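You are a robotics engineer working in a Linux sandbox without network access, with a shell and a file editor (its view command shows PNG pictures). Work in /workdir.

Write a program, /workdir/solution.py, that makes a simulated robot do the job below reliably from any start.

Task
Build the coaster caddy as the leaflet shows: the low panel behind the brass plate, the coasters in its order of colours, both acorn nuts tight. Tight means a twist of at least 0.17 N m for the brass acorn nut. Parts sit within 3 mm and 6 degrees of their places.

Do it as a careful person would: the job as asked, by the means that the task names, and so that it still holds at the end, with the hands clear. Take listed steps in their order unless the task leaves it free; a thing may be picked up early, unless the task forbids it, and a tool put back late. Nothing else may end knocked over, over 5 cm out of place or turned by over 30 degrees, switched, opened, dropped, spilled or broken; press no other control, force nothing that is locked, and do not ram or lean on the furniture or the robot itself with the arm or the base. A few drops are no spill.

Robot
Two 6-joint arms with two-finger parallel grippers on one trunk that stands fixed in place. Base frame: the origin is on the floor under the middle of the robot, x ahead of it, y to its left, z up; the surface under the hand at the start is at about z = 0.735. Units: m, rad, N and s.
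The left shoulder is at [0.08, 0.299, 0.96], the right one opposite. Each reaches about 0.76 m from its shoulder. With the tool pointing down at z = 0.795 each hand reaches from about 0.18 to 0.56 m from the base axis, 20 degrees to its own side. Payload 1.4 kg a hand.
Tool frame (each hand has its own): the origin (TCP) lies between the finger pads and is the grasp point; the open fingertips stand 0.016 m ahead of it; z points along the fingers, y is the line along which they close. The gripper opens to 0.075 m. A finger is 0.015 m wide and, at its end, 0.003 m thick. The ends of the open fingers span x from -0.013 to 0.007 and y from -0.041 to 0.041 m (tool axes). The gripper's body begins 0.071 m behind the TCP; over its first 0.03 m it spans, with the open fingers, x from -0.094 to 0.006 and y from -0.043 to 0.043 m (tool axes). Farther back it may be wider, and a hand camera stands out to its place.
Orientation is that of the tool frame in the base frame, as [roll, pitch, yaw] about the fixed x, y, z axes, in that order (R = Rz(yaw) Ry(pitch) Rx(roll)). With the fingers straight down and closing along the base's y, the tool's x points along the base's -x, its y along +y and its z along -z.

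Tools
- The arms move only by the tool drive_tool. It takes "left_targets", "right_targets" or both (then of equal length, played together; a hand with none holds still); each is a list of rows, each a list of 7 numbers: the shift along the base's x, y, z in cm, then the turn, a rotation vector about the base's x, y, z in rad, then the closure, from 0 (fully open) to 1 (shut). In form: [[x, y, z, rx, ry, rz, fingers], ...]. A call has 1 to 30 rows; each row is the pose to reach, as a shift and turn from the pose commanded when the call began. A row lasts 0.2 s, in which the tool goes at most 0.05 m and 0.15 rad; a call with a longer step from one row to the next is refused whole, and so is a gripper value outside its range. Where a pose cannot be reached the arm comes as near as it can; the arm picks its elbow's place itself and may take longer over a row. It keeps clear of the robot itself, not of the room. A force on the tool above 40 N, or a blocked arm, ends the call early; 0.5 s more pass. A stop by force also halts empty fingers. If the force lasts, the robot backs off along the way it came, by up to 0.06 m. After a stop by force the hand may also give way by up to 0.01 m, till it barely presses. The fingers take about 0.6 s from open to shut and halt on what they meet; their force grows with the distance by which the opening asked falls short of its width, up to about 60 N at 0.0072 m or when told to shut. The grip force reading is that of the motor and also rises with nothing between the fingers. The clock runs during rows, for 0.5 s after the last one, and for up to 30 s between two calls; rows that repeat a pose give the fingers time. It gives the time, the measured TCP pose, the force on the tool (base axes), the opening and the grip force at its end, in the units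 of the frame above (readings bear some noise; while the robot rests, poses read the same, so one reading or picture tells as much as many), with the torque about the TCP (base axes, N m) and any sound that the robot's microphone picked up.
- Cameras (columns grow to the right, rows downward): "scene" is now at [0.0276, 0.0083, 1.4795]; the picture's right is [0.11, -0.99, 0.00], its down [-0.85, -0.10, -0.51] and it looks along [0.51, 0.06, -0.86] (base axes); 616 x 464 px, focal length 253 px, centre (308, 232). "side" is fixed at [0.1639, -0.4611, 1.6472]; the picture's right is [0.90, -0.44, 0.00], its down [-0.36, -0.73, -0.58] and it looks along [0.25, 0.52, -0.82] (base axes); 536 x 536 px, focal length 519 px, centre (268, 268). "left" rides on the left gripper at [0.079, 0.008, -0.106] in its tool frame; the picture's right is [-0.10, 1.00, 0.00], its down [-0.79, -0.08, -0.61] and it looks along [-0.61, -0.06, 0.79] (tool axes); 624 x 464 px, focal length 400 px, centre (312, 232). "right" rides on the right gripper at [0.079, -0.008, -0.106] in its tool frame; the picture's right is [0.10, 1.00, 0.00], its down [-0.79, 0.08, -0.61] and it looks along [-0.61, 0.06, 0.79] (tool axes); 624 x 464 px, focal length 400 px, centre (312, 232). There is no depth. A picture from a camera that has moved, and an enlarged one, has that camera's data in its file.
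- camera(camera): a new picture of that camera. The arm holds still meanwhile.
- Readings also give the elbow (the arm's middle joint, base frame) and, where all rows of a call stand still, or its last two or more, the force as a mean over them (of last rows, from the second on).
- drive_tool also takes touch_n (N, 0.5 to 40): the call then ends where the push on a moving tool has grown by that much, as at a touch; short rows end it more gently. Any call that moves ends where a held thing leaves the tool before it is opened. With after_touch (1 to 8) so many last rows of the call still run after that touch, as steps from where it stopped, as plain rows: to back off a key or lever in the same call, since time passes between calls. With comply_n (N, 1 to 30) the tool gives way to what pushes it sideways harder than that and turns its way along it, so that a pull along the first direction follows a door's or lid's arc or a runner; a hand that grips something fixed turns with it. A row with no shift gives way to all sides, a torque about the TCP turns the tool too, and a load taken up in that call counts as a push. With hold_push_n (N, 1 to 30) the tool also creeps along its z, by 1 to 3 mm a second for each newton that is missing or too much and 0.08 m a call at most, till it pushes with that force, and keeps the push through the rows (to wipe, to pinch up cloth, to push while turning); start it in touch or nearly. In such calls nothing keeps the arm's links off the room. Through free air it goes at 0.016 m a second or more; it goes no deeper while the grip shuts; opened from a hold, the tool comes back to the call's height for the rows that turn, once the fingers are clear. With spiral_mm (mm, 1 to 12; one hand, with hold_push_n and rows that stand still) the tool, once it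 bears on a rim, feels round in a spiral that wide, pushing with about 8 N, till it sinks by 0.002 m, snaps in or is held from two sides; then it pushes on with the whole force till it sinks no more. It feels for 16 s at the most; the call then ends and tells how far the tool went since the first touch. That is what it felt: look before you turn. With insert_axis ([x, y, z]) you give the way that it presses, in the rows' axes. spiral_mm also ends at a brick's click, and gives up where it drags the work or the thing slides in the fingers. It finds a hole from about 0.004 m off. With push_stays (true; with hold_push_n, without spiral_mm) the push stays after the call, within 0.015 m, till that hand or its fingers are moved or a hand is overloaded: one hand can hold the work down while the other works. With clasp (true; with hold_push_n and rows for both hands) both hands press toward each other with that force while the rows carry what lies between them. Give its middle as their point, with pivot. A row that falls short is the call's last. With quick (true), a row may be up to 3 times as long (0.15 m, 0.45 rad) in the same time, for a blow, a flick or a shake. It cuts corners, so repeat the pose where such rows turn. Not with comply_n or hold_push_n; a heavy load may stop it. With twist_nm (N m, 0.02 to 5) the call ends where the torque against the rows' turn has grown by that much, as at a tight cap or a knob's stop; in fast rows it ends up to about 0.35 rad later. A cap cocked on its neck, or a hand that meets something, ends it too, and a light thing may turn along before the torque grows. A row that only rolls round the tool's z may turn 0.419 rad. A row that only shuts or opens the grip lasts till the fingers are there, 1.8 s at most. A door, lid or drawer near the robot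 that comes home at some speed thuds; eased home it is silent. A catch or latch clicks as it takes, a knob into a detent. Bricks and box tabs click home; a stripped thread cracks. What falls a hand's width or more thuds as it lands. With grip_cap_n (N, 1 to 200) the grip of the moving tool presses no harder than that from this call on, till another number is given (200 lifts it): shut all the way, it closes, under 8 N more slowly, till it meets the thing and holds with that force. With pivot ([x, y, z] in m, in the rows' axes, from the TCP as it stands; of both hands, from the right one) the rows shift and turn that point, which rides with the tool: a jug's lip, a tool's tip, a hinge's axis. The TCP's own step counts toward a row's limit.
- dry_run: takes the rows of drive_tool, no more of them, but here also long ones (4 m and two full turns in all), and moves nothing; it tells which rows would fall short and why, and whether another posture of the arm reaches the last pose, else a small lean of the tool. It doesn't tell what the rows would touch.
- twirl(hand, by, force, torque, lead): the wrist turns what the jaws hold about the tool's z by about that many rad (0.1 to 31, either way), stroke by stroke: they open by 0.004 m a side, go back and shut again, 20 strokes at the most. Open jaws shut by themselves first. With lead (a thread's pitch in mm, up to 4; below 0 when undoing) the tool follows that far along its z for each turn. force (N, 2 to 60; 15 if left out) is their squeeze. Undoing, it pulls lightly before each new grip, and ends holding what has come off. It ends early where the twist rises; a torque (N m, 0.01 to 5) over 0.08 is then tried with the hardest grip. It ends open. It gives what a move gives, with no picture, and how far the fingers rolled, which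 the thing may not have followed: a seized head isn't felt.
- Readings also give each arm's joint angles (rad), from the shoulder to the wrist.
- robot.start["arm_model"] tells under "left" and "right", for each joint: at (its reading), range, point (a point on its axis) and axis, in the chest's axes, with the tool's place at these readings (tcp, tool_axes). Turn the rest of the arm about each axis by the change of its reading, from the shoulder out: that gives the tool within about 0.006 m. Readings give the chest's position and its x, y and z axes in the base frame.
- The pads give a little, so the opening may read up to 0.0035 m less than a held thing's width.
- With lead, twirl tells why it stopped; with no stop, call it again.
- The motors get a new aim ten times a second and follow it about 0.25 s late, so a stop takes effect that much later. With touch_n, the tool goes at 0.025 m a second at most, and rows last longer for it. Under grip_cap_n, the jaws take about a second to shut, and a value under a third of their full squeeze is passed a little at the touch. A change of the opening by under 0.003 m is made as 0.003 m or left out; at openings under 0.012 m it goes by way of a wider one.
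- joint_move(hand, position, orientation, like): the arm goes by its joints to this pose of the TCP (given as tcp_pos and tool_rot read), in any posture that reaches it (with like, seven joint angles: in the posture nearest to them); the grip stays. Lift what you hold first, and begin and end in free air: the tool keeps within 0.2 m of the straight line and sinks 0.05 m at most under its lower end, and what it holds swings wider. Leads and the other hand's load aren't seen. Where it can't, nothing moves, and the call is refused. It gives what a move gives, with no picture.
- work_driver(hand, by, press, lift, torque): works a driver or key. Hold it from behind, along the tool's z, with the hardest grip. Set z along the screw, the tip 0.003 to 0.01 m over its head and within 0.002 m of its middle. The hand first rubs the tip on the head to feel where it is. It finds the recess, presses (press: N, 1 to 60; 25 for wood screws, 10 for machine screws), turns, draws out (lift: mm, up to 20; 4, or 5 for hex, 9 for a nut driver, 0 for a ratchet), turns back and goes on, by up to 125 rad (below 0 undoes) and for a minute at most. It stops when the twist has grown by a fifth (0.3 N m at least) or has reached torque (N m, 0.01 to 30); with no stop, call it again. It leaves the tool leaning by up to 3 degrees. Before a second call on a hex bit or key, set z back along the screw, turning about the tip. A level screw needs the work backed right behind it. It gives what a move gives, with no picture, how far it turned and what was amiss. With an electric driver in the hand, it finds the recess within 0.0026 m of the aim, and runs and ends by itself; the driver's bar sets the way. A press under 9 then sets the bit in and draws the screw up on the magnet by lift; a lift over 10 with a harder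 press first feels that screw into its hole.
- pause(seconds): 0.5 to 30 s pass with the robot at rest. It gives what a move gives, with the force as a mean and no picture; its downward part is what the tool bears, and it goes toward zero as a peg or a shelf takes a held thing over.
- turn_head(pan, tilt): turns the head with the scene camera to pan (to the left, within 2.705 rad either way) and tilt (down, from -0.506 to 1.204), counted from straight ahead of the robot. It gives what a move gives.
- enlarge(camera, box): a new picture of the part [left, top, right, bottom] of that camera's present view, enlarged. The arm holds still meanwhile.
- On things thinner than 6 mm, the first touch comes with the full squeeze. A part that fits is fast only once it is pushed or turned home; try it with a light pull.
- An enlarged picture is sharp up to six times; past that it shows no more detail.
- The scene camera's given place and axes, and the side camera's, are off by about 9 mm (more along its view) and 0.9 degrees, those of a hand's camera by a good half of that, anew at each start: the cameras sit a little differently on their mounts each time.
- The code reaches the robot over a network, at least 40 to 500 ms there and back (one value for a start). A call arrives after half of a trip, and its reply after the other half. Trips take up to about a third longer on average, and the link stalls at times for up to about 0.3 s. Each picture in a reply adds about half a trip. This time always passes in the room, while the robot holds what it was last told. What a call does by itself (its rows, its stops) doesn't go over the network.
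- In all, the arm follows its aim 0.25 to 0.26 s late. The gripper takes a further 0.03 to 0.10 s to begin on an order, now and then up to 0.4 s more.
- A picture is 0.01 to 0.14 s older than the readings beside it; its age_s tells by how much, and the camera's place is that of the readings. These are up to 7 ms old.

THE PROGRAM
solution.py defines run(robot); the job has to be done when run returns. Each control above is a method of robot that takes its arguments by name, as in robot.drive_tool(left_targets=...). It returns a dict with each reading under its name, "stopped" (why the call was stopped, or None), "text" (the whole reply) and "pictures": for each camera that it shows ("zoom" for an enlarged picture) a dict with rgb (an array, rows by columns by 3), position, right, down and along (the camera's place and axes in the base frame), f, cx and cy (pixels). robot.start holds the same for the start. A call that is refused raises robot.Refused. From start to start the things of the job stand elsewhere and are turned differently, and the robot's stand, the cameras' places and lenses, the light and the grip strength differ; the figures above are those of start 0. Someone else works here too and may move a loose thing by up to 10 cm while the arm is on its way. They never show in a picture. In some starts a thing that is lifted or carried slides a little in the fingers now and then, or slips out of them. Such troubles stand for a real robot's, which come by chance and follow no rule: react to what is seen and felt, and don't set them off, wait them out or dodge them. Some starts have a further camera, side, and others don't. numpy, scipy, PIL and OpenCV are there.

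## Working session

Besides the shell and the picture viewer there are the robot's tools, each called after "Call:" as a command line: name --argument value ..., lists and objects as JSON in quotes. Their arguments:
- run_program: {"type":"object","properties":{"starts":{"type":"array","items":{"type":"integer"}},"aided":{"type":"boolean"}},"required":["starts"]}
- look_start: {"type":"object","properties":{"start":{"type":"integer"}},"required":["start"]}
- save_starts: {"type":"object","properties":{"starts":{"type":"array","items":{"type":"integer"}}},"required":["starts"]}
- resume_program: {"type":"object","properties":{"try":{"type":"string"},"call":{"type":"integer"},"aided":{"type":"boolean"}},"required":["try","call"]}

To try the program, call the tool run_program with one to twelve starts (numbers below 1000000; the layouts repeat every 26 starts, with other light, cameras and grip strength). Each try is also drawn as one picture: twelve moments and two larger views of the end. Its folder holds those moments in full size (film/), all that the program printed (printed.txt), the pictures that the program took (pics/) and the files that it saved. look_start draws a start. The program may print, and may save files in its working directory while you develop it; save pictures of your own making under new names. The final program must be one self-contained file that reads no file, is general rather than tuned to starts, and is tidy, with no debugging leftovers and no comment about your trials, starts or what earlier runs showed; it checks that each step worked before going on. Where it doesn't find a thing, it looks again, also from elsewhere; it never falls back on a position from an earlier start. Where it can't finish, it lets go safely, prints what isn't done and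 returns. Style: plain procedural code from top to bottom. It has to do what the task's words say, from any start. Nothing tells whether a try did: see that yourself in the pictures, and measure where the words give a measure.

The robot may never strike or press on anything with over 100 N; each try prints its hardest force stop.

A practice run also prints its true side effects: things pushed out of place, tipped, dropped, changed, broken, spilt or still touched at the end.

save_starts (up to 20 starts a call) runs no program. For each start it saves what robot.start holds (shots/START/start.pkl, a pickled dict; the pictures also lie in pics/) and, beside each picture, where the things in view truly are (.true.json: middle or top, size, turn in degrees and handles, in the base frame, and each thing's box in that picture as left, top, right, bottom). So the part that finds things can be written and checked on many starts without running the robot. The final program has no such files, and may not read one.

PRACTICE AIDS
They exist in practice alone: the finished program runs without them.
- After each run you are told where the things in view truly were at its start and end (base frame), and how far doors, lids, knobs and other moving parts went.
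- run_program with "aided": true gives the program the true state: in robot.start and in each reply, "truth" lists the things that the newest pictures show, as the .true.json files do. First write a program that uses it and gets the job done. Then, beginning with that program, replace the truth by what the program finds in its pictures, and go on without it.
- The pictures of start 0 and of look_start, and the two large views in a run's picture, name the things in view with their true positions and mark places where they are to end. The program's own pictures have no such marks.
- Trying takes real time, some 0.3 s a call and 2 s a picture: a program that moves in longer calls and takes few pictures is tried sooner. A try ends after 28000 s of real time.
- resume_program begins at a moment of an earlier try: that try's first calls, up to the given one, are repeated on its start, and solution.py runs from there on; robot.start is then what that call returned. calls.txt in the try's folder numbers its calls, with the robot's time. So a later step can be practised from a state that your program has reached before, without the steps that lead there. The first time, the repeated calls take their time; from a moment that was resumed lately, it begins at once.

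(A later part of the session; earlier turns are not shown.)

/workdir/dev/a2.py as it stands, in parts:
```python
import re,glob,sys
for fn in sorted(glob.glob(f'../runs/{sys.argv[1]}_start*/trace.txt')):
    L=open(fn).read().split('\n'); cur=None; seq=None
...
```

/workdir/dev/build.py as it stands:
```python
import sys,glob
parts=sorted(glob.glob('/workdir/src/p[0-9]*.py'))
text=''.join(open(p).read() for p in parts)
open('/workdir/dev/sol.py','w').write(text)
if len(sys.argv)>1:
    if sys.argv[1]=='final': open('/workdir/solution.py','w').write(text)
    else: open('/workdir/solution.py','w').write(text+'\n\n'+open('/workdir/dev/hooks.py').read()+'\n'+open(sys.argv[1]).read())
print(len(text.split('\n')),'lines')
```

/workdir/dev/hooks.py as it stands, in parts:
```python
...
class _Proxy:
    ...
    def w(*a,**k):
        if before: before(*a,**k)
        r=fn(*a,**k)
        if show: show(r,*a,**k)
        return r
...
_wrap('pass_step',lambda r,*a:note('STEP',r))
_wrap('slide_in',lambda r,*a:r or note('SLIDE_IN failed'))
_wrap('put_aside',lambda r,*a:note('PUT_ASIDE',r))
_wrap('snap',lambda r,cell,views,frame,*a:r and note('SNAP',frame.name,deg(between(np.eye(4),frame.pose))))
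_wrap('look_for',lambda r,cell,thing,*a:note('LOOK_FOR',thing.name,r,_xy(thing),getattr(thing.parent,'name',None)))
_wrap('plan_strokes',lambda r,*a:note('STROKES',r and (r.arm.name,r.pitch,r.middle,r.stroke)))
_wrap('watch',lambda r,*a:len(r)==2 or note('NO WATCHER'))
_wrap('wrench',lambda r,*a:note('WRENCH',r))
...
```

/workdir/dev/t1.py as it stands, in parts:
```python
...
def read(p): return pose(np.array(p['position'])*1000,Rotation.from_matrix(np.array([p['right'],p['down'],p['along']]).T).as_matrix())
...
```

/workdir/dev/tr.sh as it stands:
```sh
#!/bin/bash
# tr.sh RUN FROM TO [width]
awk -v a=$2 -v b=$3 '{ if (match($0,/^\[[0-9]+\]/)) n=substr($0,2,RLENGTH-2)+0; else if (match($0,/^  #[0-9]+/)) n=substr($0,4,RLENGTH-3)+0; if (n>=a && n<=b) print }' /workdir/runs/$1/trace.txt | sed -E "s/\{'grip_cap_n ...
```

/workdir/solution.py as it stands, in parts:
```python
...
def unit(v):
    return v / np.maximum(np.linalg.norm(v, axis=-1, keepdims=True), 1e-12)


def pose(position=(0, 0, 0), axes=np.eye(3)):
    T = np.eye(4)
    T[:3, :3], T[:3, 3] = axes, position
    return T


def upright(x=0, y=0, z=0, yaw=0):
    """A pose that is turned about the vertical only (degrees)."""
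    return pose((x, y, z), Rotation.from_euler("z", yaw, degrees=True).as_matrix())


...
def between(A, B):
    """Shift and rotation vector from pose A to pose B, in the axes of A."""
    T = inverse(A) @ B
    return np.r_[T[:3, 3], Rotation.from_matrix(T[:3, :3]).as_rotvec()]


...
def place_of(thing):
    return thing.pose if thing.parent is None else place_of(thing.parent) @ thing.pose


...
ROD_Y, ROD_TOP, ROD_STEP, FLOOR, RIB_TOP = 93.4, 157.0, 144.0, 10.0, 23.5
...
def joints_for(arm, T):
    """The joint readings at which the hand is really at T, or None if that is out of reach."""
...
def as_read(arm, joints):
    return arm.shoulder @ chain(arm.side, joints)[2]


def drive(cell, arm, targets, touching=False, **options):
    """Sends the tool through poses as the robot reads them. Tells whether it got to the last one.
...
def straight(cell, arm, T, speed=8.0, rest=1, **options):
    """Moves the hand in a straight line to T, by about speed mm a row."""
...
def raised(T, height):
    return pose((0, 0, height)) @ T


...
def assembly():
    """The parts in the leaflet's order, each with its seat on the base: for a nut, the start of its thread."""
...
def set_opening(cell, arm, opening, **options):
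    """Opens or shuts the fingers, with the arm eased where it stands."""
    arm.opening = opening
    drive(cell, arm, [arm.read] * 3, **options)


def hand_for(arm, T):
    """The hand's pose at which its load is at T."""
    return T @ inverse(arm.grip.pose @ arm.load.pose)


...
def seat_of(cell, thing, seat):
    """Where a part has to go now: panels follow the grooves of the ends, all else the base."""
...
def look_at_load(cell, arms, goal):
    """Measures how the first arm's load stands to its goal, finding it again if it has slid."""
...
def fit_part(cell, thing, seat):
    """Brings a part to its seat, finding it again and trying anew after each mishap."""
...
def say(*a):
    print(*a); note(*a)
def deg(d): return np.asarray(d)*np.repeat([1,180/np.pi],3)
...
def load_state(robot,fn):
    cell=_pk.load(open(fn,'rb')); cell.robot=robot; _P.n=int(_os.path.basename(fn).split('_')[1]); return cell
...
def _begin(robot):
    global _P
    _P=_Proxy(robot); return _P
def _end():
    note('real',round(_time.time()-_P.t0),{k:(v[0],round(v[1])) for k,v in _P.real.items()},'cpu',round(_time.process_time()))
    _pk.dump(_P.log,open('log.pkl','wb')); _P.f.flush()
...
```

```bash
cd /workdir/dev; ls ../runs/017_start86/*.pkl ../runs/017_start58/state*; cat > e1.py <<'E'
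def wiggle(cell, arm, goal, size, top, low, rows=24):
    path=[]
    for k in range(rows):
        a=np.radians(67*(k//4)); s=size*(1,1,-1,-1)[k%4]
        path.append(hand_for(arm, raised(goal, top+(low-top)*k/(rows-1)) @ upright(s*np.cos(a), s*np.sin(a))))
    path+=[hand_for(arm, raised(goal, low))]*2
    return drive(cell, arm, [as_read(arm, joints_for(arm,T)) for T in path], touching=True)
class Done(Exception): pass
def experiment(cell, arms, seat, plan):
    arm, thing = arms[0], arms[0].load
    rng=np.random.default_rng(1); first=arm.grip.pose
    backward = unit(arm.hand.pose[:3, 0] * (1, 1, 0))
    for trial in range(NT):
        kind=KINDS[trial%len(KINDS)]
        goal = raised(seat_of(cell, thing, seat), ROD_STEP - seat[2, 3]) @ upright(*rng.normal(0,.4,2))
        goal = pose(backward*kind[0])@goal
        straight(cell, arm, hand_for(arm, raised(goal, 3)), speed=3)
        true=raised(seat_of(cell, thing, seat), ROD_STEP - seat[2, 3])
        before=between(true,place_of(thing))
        if kind[1]: wiggle(cell,arm,goal,kind[1],2,-8)
        else: straight(cell, arm, hand_for(arm, raised(goal, -8)), speed=3, touching=True)
        after=between(true,place_of(thing))
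        straight(cell, arm, hand_for(arm, raised(true, 6)), speed=3)
        look_at_load(cell, arms, true)
        g=deg(between(first,arm.grip.pose))
        say('TRIAL',kind,'at',before[:3].round(1),'->',after[:3].round(1),'PASS' if after[2]<-4 else 'block','pivot',g[4].round(1),'base',deg(between(np.eye(4),cell.things['base'].pose))[[0,1,5]].round(1))
        if abs(g[4])>1.5 and thing.name!='handle':
            arm.grip.pose=pose(arm.grip.pose[:3,3],first[:3,:3])
            set_opening(cell,arm,0,grip_cap_n=10)
            straight(cell, arm, hand_for(arm, raised(true, 5)), speed=3)
            straight(cell, arm, hand_for(arm, raised(true, 5)), speed=3)
            set_opening(cell,arm,0,grip_cap_n=200)
            look_at_load(cell, arms, true)
            say('   realigned',deg(between(first,arm.grip.pose))[[0,2,4]].round(1))
    raise Done
KINDS=[(0,0),(1.5,0),(0,2),(0.7,3.5)];NT=28
def run(robot):
    robot=_begin(robot)
    cell=load_state(robot,'/workdir/runs/017_start86/state_0083_right_end.pkl')
    globals()['pass_step']=experiment
    try: fit_part(cell,cell.things['left end'],assembly()['left end'])
    except Done: pass
    except Exception: say(_tb.format_exc())
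    _end()
E
cp ../solution.py ../old/solution017.py; python3 build.py e1.py
```

```text
../runs/017_start58/state_0037_ready.pkl
../runs/017_start58/state_0079_right_end.pkl
../runs/017_start58/state_0139_left_end.pkl
../runs/017_start58/state_0188_tall_panel.pkl
../runs/017_start58/state_0220_low_panel.pkl
../runs/017_start58/state_0246_first_black_coaster.pkl
../runs/017_start58/state_0271_second_black_coaster.pkl
../runs/017_start58/state_0298_first_green_coaster.pkl
../runs/017_start58/state_0324_second_green_coaster.pkl
../runs/017_start58/state_0350_first_burgundy_coaster.pkl
../runs/017_start58/state_0376_second_burgundy_coaster.pkl
../runs/017_start58/state_0447_handle.pkl
../runs/017_start58/state_0485_right_nut.pkl
../runs/017_start58/state_0591_tight_right_nut.pkl
../runs/017_start58/state_0638_left_nut.pkl
../runs/017_start58/state_0738_tight_left_nut.pkl
../runs/017_start86/log.pkl
../runs/017_start86/start.pkl
../runs/017_start86/state_0036_ready.pkl
../runs/017_start86/state_0083_right_end.pkl
1804 lines
```

Call:
resume_program --try "017_start86" --call 83

```text
start 86: the program ran to its end; ended at 682 s after 359 calls; force stops 0; side effects: caddy end0 is still touched; picture: runs/018_start86/film.png
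truly, at the start (base frame, m): walnut caddy end middle [0.53, -0.213, 0.806], turned 90.0 degrees; walnut caddy end middle [0.53, -0.283, 0.806], turned 90.0 degrees; tall leather panel middle [0.455, 0.202, 0.776], turned -90.0 degrees; low leather panel middle [0.4, 0.202, 0.762], turned -90.0 degrees; small burgundy coaster middle [0.54, 0.181, 0.789], turned -90.0 degrees; small green coaster middle [0.54, 0.292, 0.789], turned -90.0 degrees; small black coaster middle [0.54, 0.107, 0.789], turned -90.0 degrees; small black coaster middle [0.54, 0.218, 0.789], turned -90.0 degrees; small green coaster middle [0.54, 0.144, 0.789], turned -90.0 degrees; small burgundy coaster middle [0.54, 0.255, 0.789], turned -90.0 degrees; caddy handle middle [0.41, -0.253, 0.76], turned -90.0 degrees; brass acorn nut middle [0.485, -0.353, 0.754], turned -90.0 degrees; brass acorn nut middle [0.55, -0.353, 0.754], turned -90.0 degrees; brass letter y type middle [0.57, 0.438, 0.754], turned 87.0 degrees; brass star type middle [0.57, 0.497, 0.754], turned -86.0 degrees; brass letter h type middle [0.57, 0.378, 0.754], turned 0.0 degrees
truly, at the end (base frame, m): walnut caddy end middle [0.474, 0.053, 0.955], turned -84.0 degrees; walnut caddy end middle [0.496, -0.131, 0.816], turned 97.0 degrees; tall leather panel middle [0.455, 0.202, 0.776], turned -90.0 degrees; low leather panel middle [0.4, 0.202, 0.762], turned -90.0 degrees; small burgundy coaster middle [0.54, 0.181, 0.789], turned -90.0 degrees; small green coaster middle [0.54, 0.292, 0.789], turned -90.0 degrees; small black coaster middle [0.54, 0.107, 0.789], turned -90.0 degrees; small black coaster middle [0.54, 0.218, 0.789], turned -90.0 degrees; small green coaster middle [0.54, 0.144, 0.789], turned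 -90.0 degrees; small burgundy coaster middle [0.54, 0.255, 0.789], turned -90.0 degrees; caddy handle middle [0.41, -0.253, 0.76], turned -90.0 degrees; brass acorn nut middle [0.485, -0.353, 0.754], turned -90.0 degrees; brass acorn nut middle [0.55, -0.353, 0.754], turned -90.0 degrees; caddy base middle [0.485, -0.038, 0.822], turned -83.0 degrees; caddy project board middle [0.5, -0.043, 0.752], turned -90.0 degrees; caddy leaflet middle [0.852, -0.048, 0.868], turned -74.0 degrees
2) at [0.9 0.3 0.6] -> [-2.8 -1.2 -1.1] block pivot 2.0 base [-4.2  0.9  2.1]
   realigned [ 0.4 -0.7  1. ]
TRIAL (0.7, 3.5) at [0.7 0.4 2.2] -> [-2.5 -1.6 -1. ] block pivot 2.1 base [-4.9  1.2  2.4]
   realigned [ 0.5 -0.9  1.3]
TRIAL (0, 0) at [1.2 0.5 1.6] -> [-4.3 -1.  -1.3] block pivot 3.6 base [-5.4  1.5  2.7]
   realigned [ 0.3 -0.8  1. ]
TRIAL (1.5, 0) at [ 0.7 -0.2  3.7] -> [-1.2 -0.7 -3.6] block pivot 2.2 base [-6.4  1.9  3.1]
   realigned [ 0.5 -0.9  1.3]
TRIAL (0, 2) at [1.  0.2 1.9] -> [-3.1 -0.8 -1.1] block pivot 2.3 base [-6.5  1.9  3.2]
   realigned [ 0.6 -0.9  0.8]
TRIAL (0.7, 3.5) at [1.2 0.5 2. ] -> [ 3.1 -1.5 -9.4] PASS pivot 0.8 base [-8.1  2.4  4. ]
TRIAL (0, 0) at [ 0.6 -0.4  2.3] -> [-0.2 -0.7 -7.6] PASS pivot 0.9 base [-8.1  2.3  4. ]
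TRIAL (1.5, 0) at [ 0.9 -0.1  3.7] -> [-3.1 -1.4 -1.1] block pivot 2.3 base [-8.1  2.3  4.1]
   realigned [ 0.6 -1.   1.1]
TRIAL (0, 2) at [ 0.9 -0.2  1.8] -> [-2.6 -0.9 -1.3] block pivot 2.2 base [-8.4  2.4  4.2]
   realigned [ 0.9 -1.3  1. ]
TRIAL (0.7, 3.5) at [1.5 0.3 2.1] -> [-1.3 -1.1 -1.5] block pivot 2.3 base [-9.5  2.9  4.7]
   realigned [ 0.7 -1.2  1.7]
TRIAL (0, 0) at [1.1 0.1 1.1] -> [-4.5 -0.3 -1.5] block pivot 4.3 base [-9.8  2.9  4.9]
   realigned [ 0.8 -1.   0.8]
TRIAL (1.5, 0) at [1.8 0.2 3.2] -> [-1.2 -0.1 -1.2] block pivot 2.1 base [-10.7   3.3   5.3]
   realigned [ 0.8 -1.1  0.9]
TRIAL (0, 2) at [ 0.5 -0.2  1. ] -> [-3.1 -1.7 -1.2] block pivot 1.8 base [-11.1   3.3   5.5]
   realigned [ 0.9 -1.3  1. ]
TRIAL (0.7, 3.5) at [1.3 0.2 3. ] -> [-4.7 -0.9 -1.4] block pivot 3.1 base [-11.6   3.5   5.7]
   realigned [ 0.7 -0.9  0.7]
TRIAL (0, 0) at [ 0.7 -0.   2.3] -> [-2.1 -1.4 -1.6] block pivot 1.3 base [-11.7   3.5   5.8]
TRIAL (1.5, 0) at [1.1 0.1 2.1] -> [-0.9 -1.2 -1.4] block pivot 1.7 base [-11.7   3.5   5.8]
   realigned [ 0.8 -0.9  0.2]
TRIAL (0, 2) at [ 0.8 -0.   2.1] -> [-1.8 -1.8 -1.2] block pivot 0.5 base [-11.9   3.5   5.9]
TRIAL (0.7, 3.5) at [ 0.9 -0.3  3.1] -> [-5.2 -1.1 -1.6] block pivot 2.6 base [-12.3   3.7   6. ]
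   realigned [ 1.  -1.3  1.1]
TRIAL (0, 0) at [1.  0.1 2.5] -> [-2.2 -0.4 -1.6] block pivot 2.3 base [-12.8   3.8   6.3]
   realigned [ 1.1 -1.4  0.9]
TRIAL (1.5, 0) at [ 1.2 -0.1  2.6] -> [-0.7 -1.2 -1.3] block pivot 1.2 base [-13.    3.8   6.4]
TRIAL (0, 2) at [ 1.2 -0.6  3. ] -> [-4.  -1.7 -1.8] block pivot 2.6 base [-13.1   3.9   6.5]
   realigned [ 1.2 -1.4  0.7]
TRIAL (0.7, 3.5) at [0.9 0.1 2.1] -> [ 2.9 -1.6 -9.5] PASS pivot 0.9 base [-14.5   4.3   7.1]
```

```bash
cd /workdir/dev; grep TRIAL ../runs/018_start86/printed.txt | head -8; ./tr.sh 018_start86 118 160 260 | sed -E "s/look board:[0-9/.]+ base:[0-9/.]+ left end:/look /; s/ Mz[-0-9.]+//; s/t[0-9.]+ //" | cut -c1-150; ls ../runs/018_start86/o_* | sed -n 5,12p
```

```text
TRIAL (0, 0) at [0.7 0.1 3.7] -> [-4.9 -0.9 -1.4] block pivot 1.9 base [ 0.  -0.6 -0.2]
TRIAL (1.5, 0) at [1.4 0.  3.3] -> [-1.6 -1.2 -1.2] block pivot 2.4 base [-0.2 -0.5  0.1]
TRIAL (0, 2) at [1.8 0.6 1.7] -> [-3.5 -1.2 -1.4] block pivot 2.7 base [-0.5 -0.4  0.2]
TRIAL (0.7, 3.5) at [1.  0.1 1.6] -> [-3.6 -0.1 -1. ] block pivot 3.0 base [-1.9  0.1  0.9]
TRIAL (0, 0) at [0.6 0.4 1.7] -> [-2.9 -0.8 -0.9] block pivot 3.1 base [-3.1  0.7  1.4]
TRIAL (1.5, 0) at [0.9 0.5 2.8] -> [-1.9 -0.4 -1.1] block pivot 3.1 base [-4.2  1.   2.1]
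TRIAL (0, 2) at [0.9 0.3 0.6] -> [-2.8 -1.2 -1.1] block pivot 2.0 base [-4.2  0.9  2.1]
TRIAL (0.7, 3.5) at [0.7 0.4 2.2] -> [-2.5 -1.6 -1. ] block pivot 2.1 base [-4.9  1.2  2.4]
 #118 l2 F[0.6, -0.3, -1.2] gap 15.7 51.6 
[118] -> rel [-0.75 -0.5 149.65 0.16 -0.1 0.32]
 #119 l4 F[0.4, -1.0, -0.3] gap 15.7 51.3 
[119] -> rel [-0.71 -0.44 143.57 0.06 0.31 0.39]
 #120 l3 F[0.3, 0.0, -0.2] gap 15.7 51.3 
[120] -> rel [0.03 0.25 139.34 0.19 0.19 0.22]
[120] ENTER True
 #121 l2 F[1.0, -1.0, -0.8] gap 15.7 51.3 
[121] -> rel [0.66 0.1 137.65 0.2 0.13 0.18]
 #122 l5 F[-2.1, -0.4, 7.4] gap 15.7 50.7 
[122] -> rel [-4.9 -0.92 132.61 -0.34 1.32 0.51]
 #123 l4 F[-0.1, -0.1, -1.5] gap 15.7 50.9 
[123] -> rel [-2.1 0.57 140.21 -0.2 0.47 0.09]
[126] look 139/0.69 rel [0.95 0.3 140.49 -0.2 -1.45 0.09] base [0.03 -0.55 -0.24] grip [0.22 -0.15 -0.45 -0.03 1.96 -0.02]
[126] TRIAL (0, 0) at [0.7 0.1 3.7] -> [-4.9 -0.9 -1.4] block pivot 1.9 base [0. -0.6 -0.2]
 #127 l3 {'grip_cap_n': 10} F[-1.5, 0.8, -1.4] gap 15.9 11.0 
 #128 l2 F[-1.6, 0.5, -1.6] gap 15.9 10.8 
[128] -> rel [-1.93 -0.07 140.24 -0.09 0.3 0.18]
 #129 l2 F[1.6, -1.2, -0.2] gap 15.9 11.3 
[129] -> rel [-0.97 -0.03 138.92 -0.09 0.13 0.08]
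 #130 l3 F[0.2, 0.6, -1.2] gap 15.7 51.1 
[133] look 138/0.70 rel [1.09 0.17 139.25 -0.01 -0.97 0.09] base [0.03 -0.58 -0.23] grip [0.42 -0.15 -0.63 -0.05 1.13 -0.05]
[133] realigned [-0. -0.3 1.1]
 #134 l3 F[2.7, -0.7, -0.5] gap 15.7 50.8 
[134] -> rel [1.37 0.03 137.34 0.38 -0.18 0.13]
 #135 l5 F[-3.6, 1.1, 4.0] gap 15.7 51.0 
[135] -> rel [-1.6 -1.16 132.79 0.08 1.28 0.1 ]
 #136 l4 F[-0.7, 1.4, -0.4] gap 15.7 51.1 
[136] -> rel [-0.22 0.15 141.38 0.22 0.31 -0.17]
[139] look 139/0.72 rel [1.1 0.03 141.66 0.22 -0.93 -0.46] base [-0.24 -0.5 0.05] grip [0.41 -0.13 -0.73 -0.02 2.4 -0.02]
[139] TRIAL (1.5, 0) at [1.4 0. 3.3] -> [-1.6 -1.2 -1.2] block pivot 2.4 base [-0.2 -0.5 0.1]
 #140 l3 {'grip_cap_n': 10} F[0.6, 0.7, -0.3] gap 15.9 10.6 
 #141 l2 F[-1.2, 1.2, -2.5] gap 15.9 11.2 
[141] -> rel [-1.36 -0.52 138.82 -0.09 0.15 -0.14]
 #142 l2 F[-0.9, -0.8, -1.7] gap 15.9 11.0 
[142] -> rel [-1.03 -0.37 138.82 -0.01 0.14 -0.16]
 #143 l3 F[-0.9, 1.6, -2.2] gap 15.7 51.1 
[146] look 138/0.72 rel [1.04 0.1 139. -0.07 -1.24 -0.19] base [-0.26 -0.49 0.07] grip [0.7 -0.13 -0.93 -0.05 1.27 -0.04]
[146] realigned [0.3 -0.6 1.2]
 #147 l2 F[2.3, -0.8, -0.7] gap 15.7 51.1 
[147] -> rel [1.76 0.58 135.75 0.11 -0.29 -0.15]
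 #148 l26 F[-2.3, 2.1, 4.5] gap 15.7 50.8 
 #149 l4 F[-1.0, 0.3, -1.6] gap 15.7 51.4 
[149] -> rel [-0.86 -1.21 141.35 -0.22 0.15 -0.12]
[152] look 139/0.70 rel [1.19 -1.15 141.4 -0.2 -1.34 -0.25] base [-0.49 -0.4 0.17] grip [0.51 -0.13 -0.89 -0. 2.75 -0.03]
[152] TRIAL (0, 2) at [1.8 0.6 1.7] -> [-3.5 -1.2 -1.4] block pivot 2.7 base [-0.5 -0.4 0.2]
 #153 l3 {'grip_cap_n': 10} F[-1.0, 0.5, -1.6] gap 15.9 11.2 
 #154 l2 F[-1.3, 1.4, -1.6] gap 15.9 11.3 
[154] -> rel [-1.21 -0.58 140.33 -0.07 0.25 -0.21]
 #155 l2 F[-1.1, 0.2, -1.9] gap 15.9 12.0 
[155] -> rel [-0.1 0.29 138.34 -0.12 -0.18 -0.08]
 #156 l3 F[-0.7, 0.9, -1.9] gap 15.7 50.8 
[159] look 138/0.70 rel [1.12 0.57 139.02 0.02 -1.04 -0.05] base [-0.53 -0.48 0.19] grip [0.36 -0.14 -0.66 -0.09 0.77 -0.03]
[159] realigned [-0.1 -0.3 0.7]
 #160 l2 F[2.1, -0.9, -0.6] gap 15.7 50.8 
[160] -> rel [1.01 0.09 135.58 -0.09 -0.14 0.32]
../runs/018_start86/o_0117.jpg
../runs/018_start86/o_0126.jpg
../runs/018_start86/o_0133.jpg
../runs/018_start86/o_0139.jpg
../runs/018_start86/o_0146.jpg
../runs/018_start86/o_0152.jpg
../runs/018_start86/o_0159.jpg
../runs/018_start86/o_0165.jpg
```

```bash
cd /workdir/dev; cat > a3.py <<'E'
"""anomalies per run: python3 a3.py 017"""
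import re,glob,sys
for fn in sorted(glob.glob(f'../runs/{sys.argv[1]}_start*/trace.txt')):
    L=open(fn).read().split('\n'); out=[];cur='';n0=0;takes={};mz=[];lastmz=[];off=[];blocks=0
    for l in L:
        m=re.match(r'\[(\d+)\] (.*)',l)
        if not m:
            z=re.search(r'Mz([-0-9.]+)',l)
            if z: lastmz.append(float(z.group(1)))
            if 'stopped' in l and 'torque' not in l: out.append('STOP@'+l.split()[0]+l[l.index('stopped'):][:60])
            continue
        n,t=int(m.group(1)),m.group(2)
        if t.startswith('PLAN'): cur=t[5:].split(' r at')[0].split(' l at')[0]; cur=''.join(w[0] for w in cur.split())
        if t.startswith('TAKE'):
            n0=n;takes[cur]=takes.get(cur,0)+1
            if 'False' in t: out.append(f'{cur}:take-fail@{n}')
        if t.startswith('ENTER') and n-n0>(20 if cur in('re','le','h') else 15): out.append(f'{cur}:enter{n-n0}@{n}')
        if t.startswith('INSERT') and 'False' in t or t.startswith(('SLIDE_IN','NO WATCH','PUT_ASIDE','ENTER False','STEP False')): out.append(f'{cur}:{t[:9]}@{n}')
        if t.startswith('SNAP'): out.append(f'{cur}:snap{"G" if "grip" in t else ""}@{n}')
        if t.startswith('LOOK_FOR') and 'True' in t and cur: out.append(f'{cur}:found@{n}')
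        if t.startswith('WRENCH True'): mz.append(lastmz[-1])
        if t.startswith('FITTED'): off.append(float(t.split()[-1]))
    print(fn.split('/')[2],' '.join(out),{k:v for k,v in takes.items() if v>1+(k=='le')} or '','Mz',mz,'off',max(off,default=0))
E
python3 a3.py 017
```

```text
017_start53 fbc:found@333 {'fbc': 2, 'sbc': 2, 'ln': 2} Mz [0.42, 0.37] off 1.62
017_start58 le:snapG@121 STOP@#456stopped in row 6 (right hand): the held thing left the tool; rn:found@460 STOP@#598stopped in row 6 (right hand): the held thing left the tool; ln:found@602 ln:enter23@632 {'tp': 2, 'fbc': 2, 'sbc': 2} Mz [0.39, 0.35] off 2.24
017_start62 tp:snapG@159 {'tp': 2, 'fbc': 2, 'sbc': 2} Mz [0.54, 0.33] off 2.41
017_start80 rn:take-fail@405 rn:found@407 {'tp': 2, 'fbc': 2, 'sbc': 2, 'rn': 2} Mz [0.38, 0.42] off 1.55
017_start81  {'tp': 2, 'fbc': 2, 'sbc': 2} Mz [0.41, 0.38] off 1.62
017_start82  {'tp': 2, 'fbc': 2, 'sbc': 2} Mz [0.37, 0.42] off 1.72
017_start83 tp:enter17@171 {'tp': 2, 'fbc': 2, 'sbc': 2} Mz [0.41, 0.38] off 1.77
017_start84  {'tp': 2, 'fbc': 2, 'sbc': 2} Mz [0.39, 0.43] off 1.25
017_start85 re:snapG@61 fbc:snapG@233 rn:take-fail@412 rn:found@414 {'tp': 2, 'fbc': 2, 'sbc': 2, 'rn': 2} Mz [0.42, 0.37] off 2.14
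017_start86 STOP@#43stopped in row 10 (right hand): the held thing left the tool re:found@47 le:snapG@131 le:snapG@137 le:snapG@143 le:SLIDE_IN @169 le:INSERT le@171 le:enter74@182 le:snapG@200 le:snapG@206 le:snapG@212 le:STEP Fals@238 le:INSERT le@240 le:PUT_ASIDE@241 le:PUT_ASIDE@241  Mz [] off 0.58
017_start87 ln:take-fail@549 ln:found@551 ln:enter17@576 {'fbc': 2, 'sbc': 2, 'ln': 3} Mz [0.43, 0.39] off 1.57
017_start88 rn:enter17@427 {'tp': 2, 'fbc': 2, 'sbc': 2} Mz [0.34, 0.45] off 1.1
```

```bash
cd /workdir/dev; cat > a4.py <<'E'
import re,glob,sys,numpy as np
rows={}
for fn in sorted(glob.glob(f'../runs/{sys.argv[1]}_start*/trace.txt')):
    L=open(fn).read().split('\n');last=[];arm=''
    for l in L:
        m=re.search(r'PLAN (.*) ([lr]) at .*pitch (\S+) goal \[.*\] (\S+) cost',l)
        if m: arm=m.group(2)+m.group(3);yaw=float(m.group(4))
        m=re.search(r'-> .*rel \[(.*?)\]',l)
        if m: last=[float(x) for x in m.group(1).split()]
        m=re.search(r'INSERT (.*) True \[(.*?)\]',l)
        if m:
            v=np.array([float(x) for x in m.group(2).split()]);s=1 if abs(yaw)<90 else -1
            h={'coaster':45,'panel':25,'end':62}.get(m.group(1).split()[-1],0)
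            mid=lambda v:(v[0]+h*np.radians(v[4]),v[1]-h*np.radians(v[3]))
            rows.setdefault(m.group(1),[]).append((s*mid(last)[0],s*mid(v)[0],s*mid(v)[1],v[2],last[2],arm))
for k,r in rows.items():
    a=np.array([x[:5] for x in r]);print(k[:16].ljust(16),'before x',a[:,0].mean().round(1),a[:,0].std().round(1),'z',a[:,4].mean().round(1),'after x',' '.join('%.1f'%x for x in a[:,1]),'| y %.1f %.1f z %.1f %.1f'%(a[:,2].mean(),a[:,2].std(),a[:,3].mean(),a[:,3].std()),r[-1][5])
E
python3 a4.py 017; ./tr.sh 017_start58 310 324 200 | sed -E "s/look board:[0-9/.]+ base:[0-9/.]+ /look /; s/ Mz[-0-9.]+//; s/t[0-9.]+ //" | cut -c1-150
```

```text
right end        before x -0.4 0.3 z 0.9 after x -0.2 -0.2 -0.1 -0.5 -0.3 -0.5 -0.3 0.4 -0.5 -0.4 -0.8 -0.4 | y -0.3 0.3 z 0.1 0.1 r40
left end         before x -0.1 0.3 z 0.8 after x -0.0 -0.2 -0.5 -0.4 -0.7 -0.1 -0.5 0.2 -0.5 -0.3 0.1 | y 0.2 0.4 z 0.3 0.1 l50
tall panel       before x 0.1 0.3 z 1.3 after x 0.1 -0.3 0.5 0.4 -0.1 -0.2 0.1 -0.2 0.0 0.2 -0.5 | y 0.0 0.5 z 0.1 0.2 r50
low panel        before x 0.1 0.3 z 5.6 after x 0.4 -0.4 -0.7 -0.1 -0.4 0.1 0.2 -0.0 -0.6 0.0 -0.4 | y 0.2 1.0 z 0.4 0.1 r45
first black coas before x -0.1 0.4 z 1.5 after x -0.9 -1.0 -0.7 -0.0 0.9 0.1 0.4 1.2 0.6 -0.5 0.4 | y 0.1 0.3 z -0.0 0.2 l55
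second black coa before x 0.1 0.4 z 1.4 after x 0.5 1.0 1.1 1.3 0.4 0.7 0.2 0.5 2.1 1.0 0.3 | y 0.2 0.3 z -0.6 0.4 l40
first green coas before x 0.0 0.4 z 1.5 after x 0.8 -0.5 0.4 -0.5 0.1 -0.3 1.0 0.1 0.5 -0.7 -0.6 | y 0.0 0.3 z -0.0 0.3 l55
second green coa before x 0.2 0.3 z 1.5 after x -0.1 0.7 0.4 0.9 0.8 1.5 0.1 0.4 1.6 -0.6 1.0 | y 0.0 0.3 z -0.3 0.2 l40
first burgundy c before x 0.1 0.4 z 1.5 after x -0.1 0.1 2.4 0.9 0.2 1.0 0.5 -0.8 -0.2 0.5 0.3 | y 0.0 0.4 z -0.7 0.7 l55
second burgundy  before x 0.0 0.3 z 1.5 after x 1.2 -0.1 0.5 0.5 0.3 0.3 0.1 0.6 -0.3 0.3 -0.0 | y -0.0 0.3 z -0.7 0.3 l55
handle           before x -0.1 0.3 z 1.5 after x -0.4 -0.7 -0.6 0.1 -0.3 -0.3 -0.5 0.1 -0.0 -0.8 -0.9 | y 0.1 0.5 z 0.1 0.2 r-30
right nut        before x -0.4 0.5 z -0.4 after x -0.0 -0.5 -0.4 -0.3 -0.2 -0.5 -0.7 -0.2 0.4 -0.1 -0.6 | y -0.0 0.2 z -0.4 0.1 r25
left nut         before x -0.3 0.4 z -0.5 after x -1.1 -0.7 0.0 0.4 0.6 -0.3 -0.3 0.4 -0.8 -0.9 -0.8 | y 0.1 0.9 z -0.4 0.2 r35
[312] look second green coaster:157/0.94 rel [1.98 0.38 113.02 -0.02 0.06 -0.49] base [-1.34 -0.49 -0.53] grip [-0.58 0.11 -0.37 0.02 0.24 -0.01]
 #313 l13 F[-1.3, -0.1, -0.4] gap 5.0 51.1 
[313] -> rel [-1.39 0.95 19.79 0.41 0.39 -0. ]
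[316] look second green coaster:85/0.76 rel [-1.46 1.61 19.81 0.49 0.51 -0.11] base [-1.27 -0.49 -0.46] grip [-0.58 0.06 -0.41 0.03 0.37 0.02]
 #317 l3 F[0.3, -0.2, 0.3] gap 5.0 50.6 
[317] -> rel [-0.15 -0.16 16.25 -0.11 0.08 0.17]
 #318 l4 F[0.4, -0.6, -0.1] gap 5.0 51.0 
[318] -> rel [-0.18 -0.41 7.76 -0.03 -0.09 0.14]
[318] ENTER True
 #319 l3 F[0.5, -0.5, 0.4] gap 5.0 51.7 
[319] -> rel [0.21 0.04 1.76 -0.02 -0.2 0.09]
 #320 l3 F[-0.7, -0.2, 0.5] gap 13.0 0.1 
 #321 l5 F[-0.7, 0.1, -1.2] gap 13.0 0.0 
[321] -> err [1.61 0.02 2.08 0.1 -0.16 -0.01]
[324] look second green coaster:72/0.65 rel [0.61 -0.06 -0.35 -0.44 0.1 0.25] base [-1.24 -0.47 -0.48]
[324] INSERT second green coaster True [0.61 -0.06 -0.35 -0.44 0.1 0.25]
[324] FITTED second green coaster 0.82
[324] PLAN first burgundy coaster l at [-30. 0. 81.] yaw -0 pitch 55 goal [-2. -65. 10.] -0 cost 2.20 room 5.0 drop 0
```

```bash
cd /workdir; ls; wc -l src/*; cat src/p7_handling.py
```

```text
dev
old
pics
runs
shots
solution.py
src
start0
summ.py
summ2.py
  274 src/p1_shapes.py
  255 src/p2_vision.py
  215 src/p3_arms.py
  274 src/p4_moves.py
  239 src/p5_looking.py
  135 src/p6_planning.py
  275 src/p7_handling.py
  136 src/p8_job.py
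 1803 total


# ---------------------------------------------------------------- taking and placing

SLIDES = grid_steps(span(13.5, 1.5), [0], np.arange(-13.5, 37, 1.5), pitch=span(20, 2))  # z is downward
TAPS = [(0, 0), (0, 0), (0, 0.6), (0, -0.6), (0.7, 0), (-0.7, 0), (0.7, 0.9), (-0.7, -0.9), (0.7, -0.9), (-0.7, 0.9)]


def set_opening(cell, arm, opening, **options):
    """Opens or shuts the fingers, with the arm eased where it stands."""
    arm.opening = opening
    drive(cell, arm, [arm.read] * 3, **options)


def hand_for(arm, T):
    """The hand's pose at which its load is at T."""
    return T @ inverse(arm.grip.pose @ arm.load.pose)


def rise(cell, arm, height):
    """Lifts the hand by height, or by as much of it as the arm can."""
    for share in np.linspace(1, 0.1, 10):
        T = raised(arm.hand.pose, share * height)
        joints = joints_for(arm, T)
        if joints is not None and joint_room(joints) > min(0.04, joint_room(arm.joints)):
            return straight(cell, arm, T, speed=12, rest=0)
    return False


def swing(cell, arm, axis, grip, angle, sink=0, **options):
    """Turns the hand about an upright axis, starting from the pose grip in that axis' frame."""
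    path = (joints_for(arm, axis @ upright(z=-sink * min(1, 10 * share), yaw=angle * share) @ grip)
            for share in eased(2 + int(abs(angle) / 5)))
    path = itertools.takewhile(lambda joints: joints is not None, path)
    return drive(cell, arm, [as_read(arm, joints) for joints in path], **options)


def holds(arm, way):
    return way.width - 3.5 < arm.gap < way.width + 1.5


def approach(cell, arm, thing, grip, way):
    """Brings the open fingers around a thing, checking from above that it is there."""
    height, arm.opening = hover_height(thing, grip), opening_for(way)
    park(cell, other_arm(cell, arm))
    if not travel(cell, arm, raised(place_of(thing) @ grip, height)) or not look_at(cell, [arm], thing):
        return False
    T = place_of(thing) @ grip
    for level in (height - 10, 0):
        straight(cell, arm, raised(T, level))
    if 1.2 < apart(arm.hand.pose, T) < 5:
        straight(cell, arm, T)
    if apart(arm.hand.pose, T) < 3.5:
        return True
    rise(cell, arm, height)
    return False


def take(cell, thing, plan):
    """Grips a thing and lifts it. Tells whether the hand has it."""
    arm = plan.arm
    if not approach(cell, arm, thing, plan.grip, plan.way):
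        return False
    arm.grip.pose = motion(between(arm.hand.pose, place_of(thing) @ plan.grip) * ALONG_PADS)
    set_opening(cell, arm, 0, grip_cap_n=200)
    if not holds(arm, plan.way):
        set_opening(cell, arm, opening_for(plan.way))
        rise(cell, arm, hover_height(thing, plan.grip))
        return False
    thing.parent, thing.pose, arm.load = arm.grip, inverse(plan.grip), thing
    rise(cell, arm, 120)
    return True


def let_go(cell, arm, way, parent):
    """Opens the fingers and draws the hand up from what it held."""
    thing, height = arm.load, hover_height(arm.load, inverse(arm.grip.pose @ arm.load.pose))
    put(thing, place_of(thing), parent)
    arm.load = None
    set_opening(cell, arm, opening_for(way) - 2)
    rise(cell, arm, height + 15)


def seat_of(cell, thing, seat):
    """Where a part has to go now: panels follow the grooves of the ends, all else the base."""
    T = place_of(cell.things["base"]) @ seat
    if not thing.name.endswith("panel"):
        return T
    right, left = [apply(inverse(T) @ place_of(cell.things[name]), np.array([s * seat[0, 3], 3.4, SHOULDER]))
                   for name, s in (("right end", 1), ("left end", -1))]
    return T @ upright((left + right)[0] / 2, 0, 0, -np.degrees(np.arctan((left - right)[0] / (left - right)[1])))


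def off_seat(cell, thing, seat):
    """How far a part's middle is from its place in a seat, whichever way round it may sit."""
    middle = pose((0, 0, thing.shape.high[2] / 2))
    return min(apart(seat_of(cell, thing, seat) @ upright(yaw=turn) @ middle, place_of(thing) @ middle, 25)
               for turn in (range(0, 360, 2) if thing.name.endswith("nut") else handling(thing.name).turns))


def look_at_load(cell, arms, goal):
    """Measures how the first arm's load stands to its goal, finding it again if it has slid."""
    thing, grip = arms[0].load, arms[0].grip
    views = pictures(cell, arms, np.r_[extent(thing)[::2], extent(thing, goal)])
    ends = [(cell.things[name], IN_PLACE) for name in ("right end", "left end") if thing.name.endswith("panel")]
    grip.pose = motion(between(np.eye(4), grip.pose) * ALONG_PADS)
    found = refine(cell, views, [(grip, IN_HAND), *ends])
    down = unit(-place_of(grip)[2, :3] * (1, 0, 1))
    slides = np.c_[SLIDES[:, :3] @ [np.cross((0, 1, 0), down), (0, 1, 0), down], SLIDES[:, 3:]]
    if snap(cell, views, grip, slides, AFTER_SLIDE, found):
        found = refine(cell, views, [(grip, IN_HAND), *ends])
    return found


def enter(cell, arms, seat, plan):
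    """Lines the load up over its opening and taps it down until it goes in."""
    arm, thing, way = arms[0], arms[0].load, plan.way
    for attempt, tap in enumerate(TAPS):
        for level in (7, 2.5, -5.5, -9):
            goal = raised(seat_of(cell, thing, seat), way.mouth) @ upright(*tap)
            target = hand_for(arm, raised(goal, level))
            if not straight(cell, arm, target, speed=8 if level > 5 else 3, touching=level < 0) and level > 0:
                return False
            depth = -between(goal, place_of(thing))[2]
            if depth > way.bite:
                return True
            if level == 7 and attempt == 0 or level < 0 and depth < 2:
                look_at_load(cell, arms, goal)
            if level < 0 and -between(goal, place_of(thing))[2] < 2:
                break
    return False


def pass_step(cell, arms, seat, plan):
    """Taps the load past the step under a rod's thread, on which it may come to stand."""
    arm, thing = arms[0], arms[0].load
    for attempt, tap in enumerate(TAPS):
        goal = raised(seat_of(cell, thing, seat), ROD_STEP - seat[2, 3]) @ upright(*tap)
        if attempt:
            straight(cell, arm, hand_for(arm, raised(goal, 6)), speed=3)
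            look_at_load(cell, arms, goal)
        straight(cell, arm, hand_for(arm, raised(goal, 3)), speed=3)
        straight(cell, arm, hand_for(arm, raised(goal, -12)), speed=3, touching=True)
        if between(goal, place_of(thing))[2] < -5:
            look_at_load(cell, arms, goal)
            if between(goal, place_of(thing))[2] < -6.5:
                return True
    return False


def slide_in(cell, arms, seat, plan):
    """Slides the load down its guide, backing off and looking where it binds. Tells whether it got there."""
    arm, thing, way, binds = arms[0], arms[0].load, plan.way, 0
    end, backward = plan.drop + 1.5, unit(arm.hand.pose[:3, 0] * (1, 1, 0))
    stations = [h for h in (110, 80, 45, 18) if end + 8 < h < way.mouth - 12] + [end] * 3
    while stations and binds < 4:
        held_back = way.back * (1 + binds / 2) * np.clip((stations[0] - 20) / 80, 0, 1)
        goal = pose(held_back * backward) @ raised(seat_of(cell, thing, seat), stations[0])
        straight(cell, arm, hand_for(arm, goal), speed=6, touching=True, grip_cap_n=way.squeeze)
        miss = between(goal, place_of(thing))
        if miss[2] > 4:
            straight(cell, arm, hand_for(arm, raised(goal, miss[2] + 5)))
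            look_at_load(cell, arms, goal)
            binds += 1
            continue
        arm.command = arm.read
        if stations.pop(0) == 18:
            look_at_load(cell, arms, goal)
        elif len(stations) < 3 and np.hypot(*miss[:2]) < 0.9 and miss[2] < 1.5:
            return True
    return not stations


def start_thread(cell, arms, seat, plan):
    """Turns a nut that has gone over its rod into the thread."""
    arm, axis = arms[0], seat_of(cell, arms[0].load, seat)
    swing(cell, arm, axis, inverse(axis) @ arm.hand.pose, plan.way.twist, 1.5, touching=True, twist_nm=0.2)
    return True


def insert(cell, thing, plan, seat):
    """Carries the load to its seat and lets it go there. Tells whether it went in."""
    arm, way, base = plan.arm, plan.way, cell.things["base"]
    mouth = raised(seat_of(cell, thing, seat), way.mouth)
    if not travel(cell, arm, hand_for(arm, pose(way.entry) @ raised(mouth, 5))):
        return False
    poses = [hand_for(arm, raised(mouth, height) @ upright(yaw=way.twist * share))
             for height, share in ((5, 0), (-way.mouth / 2, 0.5), (plan.drop - way.mouth, 1))]
    arms = watch(cell, arm, poses, mouth[:3, 3])
    found = look_at_load(cell, arms, mouth)
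    if not is_seen(found, riders(cell, base)):
        look_for(cell, base, scene_view(cell, extent(base) * (2, 2, 1)))
        return False
    if not is_seen(found, [thing]):
        return False
    stages = [enter, *[pass_step] * way.on_rod, start_thread if way.twist else slide_in]
    if not all(stage(cell, arms, seat, plan) for stage in stages):
        set_opening(cell, arm, 0, grip_cap_n=200)
        rise(cell, arm, between(place_of(thing), raised(mouth, way.entry[2] + 5))[2])
        return False
    step = between(seat_of(cell, thing, seat), place_of(thing))
    let_go(cell, arm, way, base)
    put(thing, seat_of(cell, thing, seat) @ motion(step * (1, 1, 0, 0, 0, not way.twist)), base)
    if not is_seen(refine(cell, pictures(cell, arms, extent(thing)), [(thing, way.play)]), [thing]):
        find(cell, thing, [seat_of(cell, thing, seat)])
    return True


def set_down(cell, arm, spots):
    """Stands the load on the first of the spots that the hand can get to. Tells whether there was one."""
    thing = arm.load
    way, things = handling(thing.name), obstacles(cell)
    park(cell, other_arm(cell, arm))
    for spot in spots:
        joints = joints_for(arm, hand_for(arm, raised(spot, 3)))
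        if (joints is not None and grip_room(arm, joints, hand_spheres(opening_for(way)), things) > 1
                and travel(cell, arm, hand_for(arm, raised(spot, 50)))):
            straight(cell, arm, hand_for(arm, raised(spot, 25)))
            look_at_load(cell, [arm], spot)
            for level, speed in ((18, 8), (3, 5), (-2, 3)):
                straight(cell, arm, hand_for(arm, raised(spot, level)), speed, touching=level < 0)
            T = place_of(thing)
            if T[2, 3] < spot[2, 3] + 3:
                let_go(cell, arm, way, None)
                thing.pose = upright(T[0, 3], T[1, 3], spot[2, 3], heading(T))
                return True
            rise(cell, arm, 50)
    return False


def put_aside(cell, arm):
    """Stands the load back in its holder, or else anywhere on the mat where there is room."""
    thing = arm.load
    spots = [upright(x, y, 0, yaw) for x, y in itertools.product((-108, -40, 50, 115), (20, -40, 80, -310, -130, 130))
             for yaw in round(heading(place_of(thing)) / 90) * 90 + np.array([0, 45, -45, 90, -90, 180])]
    homes = [] if thing.name.endswith("nut") else [thing.home @ upright(yaw=turn) for turn in (0, 180)]
    homes.sort(key=lambda home: apart(home, place_of(thing), 1000))
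    return set_down(cell, arm, homes + clear_spots(cell, thing, spots))


def move_part(cell, thing, seat, plan):
    """Carries out a plan. Tells whether the part is afterwards known to stand somewhere."""
    arm, turned = plan.arm, inverse(place_of(cell.things["base"])) @ plan.goal
    if not take(cell, thing, plan):
        return False
    if plan.way.mouth:
        done = insert(cell, thing, plan, turned) or insert(cell, thing, plan, turned)
    else:
        done = set_down(cell, arm, [plan.goal])
    if not done:
        if not put_aside(cell, arm):
            raise Unfinished(f"the {thing.name} could neither be fitted nor put down")
        find(cell, cell.things["base"])
    return True


def fit_part(cell, thing, seat):
    """Brings a part to its seat, finding it again and trying anew after each mishap."""
    failed = []
    for attempt in range(8):
        plan, origin = plan_part(cell, thing, place_of(cell.things["base"]) @ seat, failed), place_of(thing)
        if plan is None:
            raise Unfinished(f"no hand can take the {thing.name} to its place")
        try:
            known, seats = move_part(cell, thing, seat, plan), [origin] if thing.parent else []
        except Slipped:
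            known, seats, plan.arm.load = False, [seat_of(cell, thing, seat)], None
            put(thing, origin, None)
            rise(cell, plan.arm, 60)
        if not known:
            find(cell, thing, seats)
        if off_seat(cell, thing, seat) < (2.6 if attempt < 2 else 3):
            return
        failed.append(plan)
    raise Unfinished(f"the {thing.name} did not go into its place")
```

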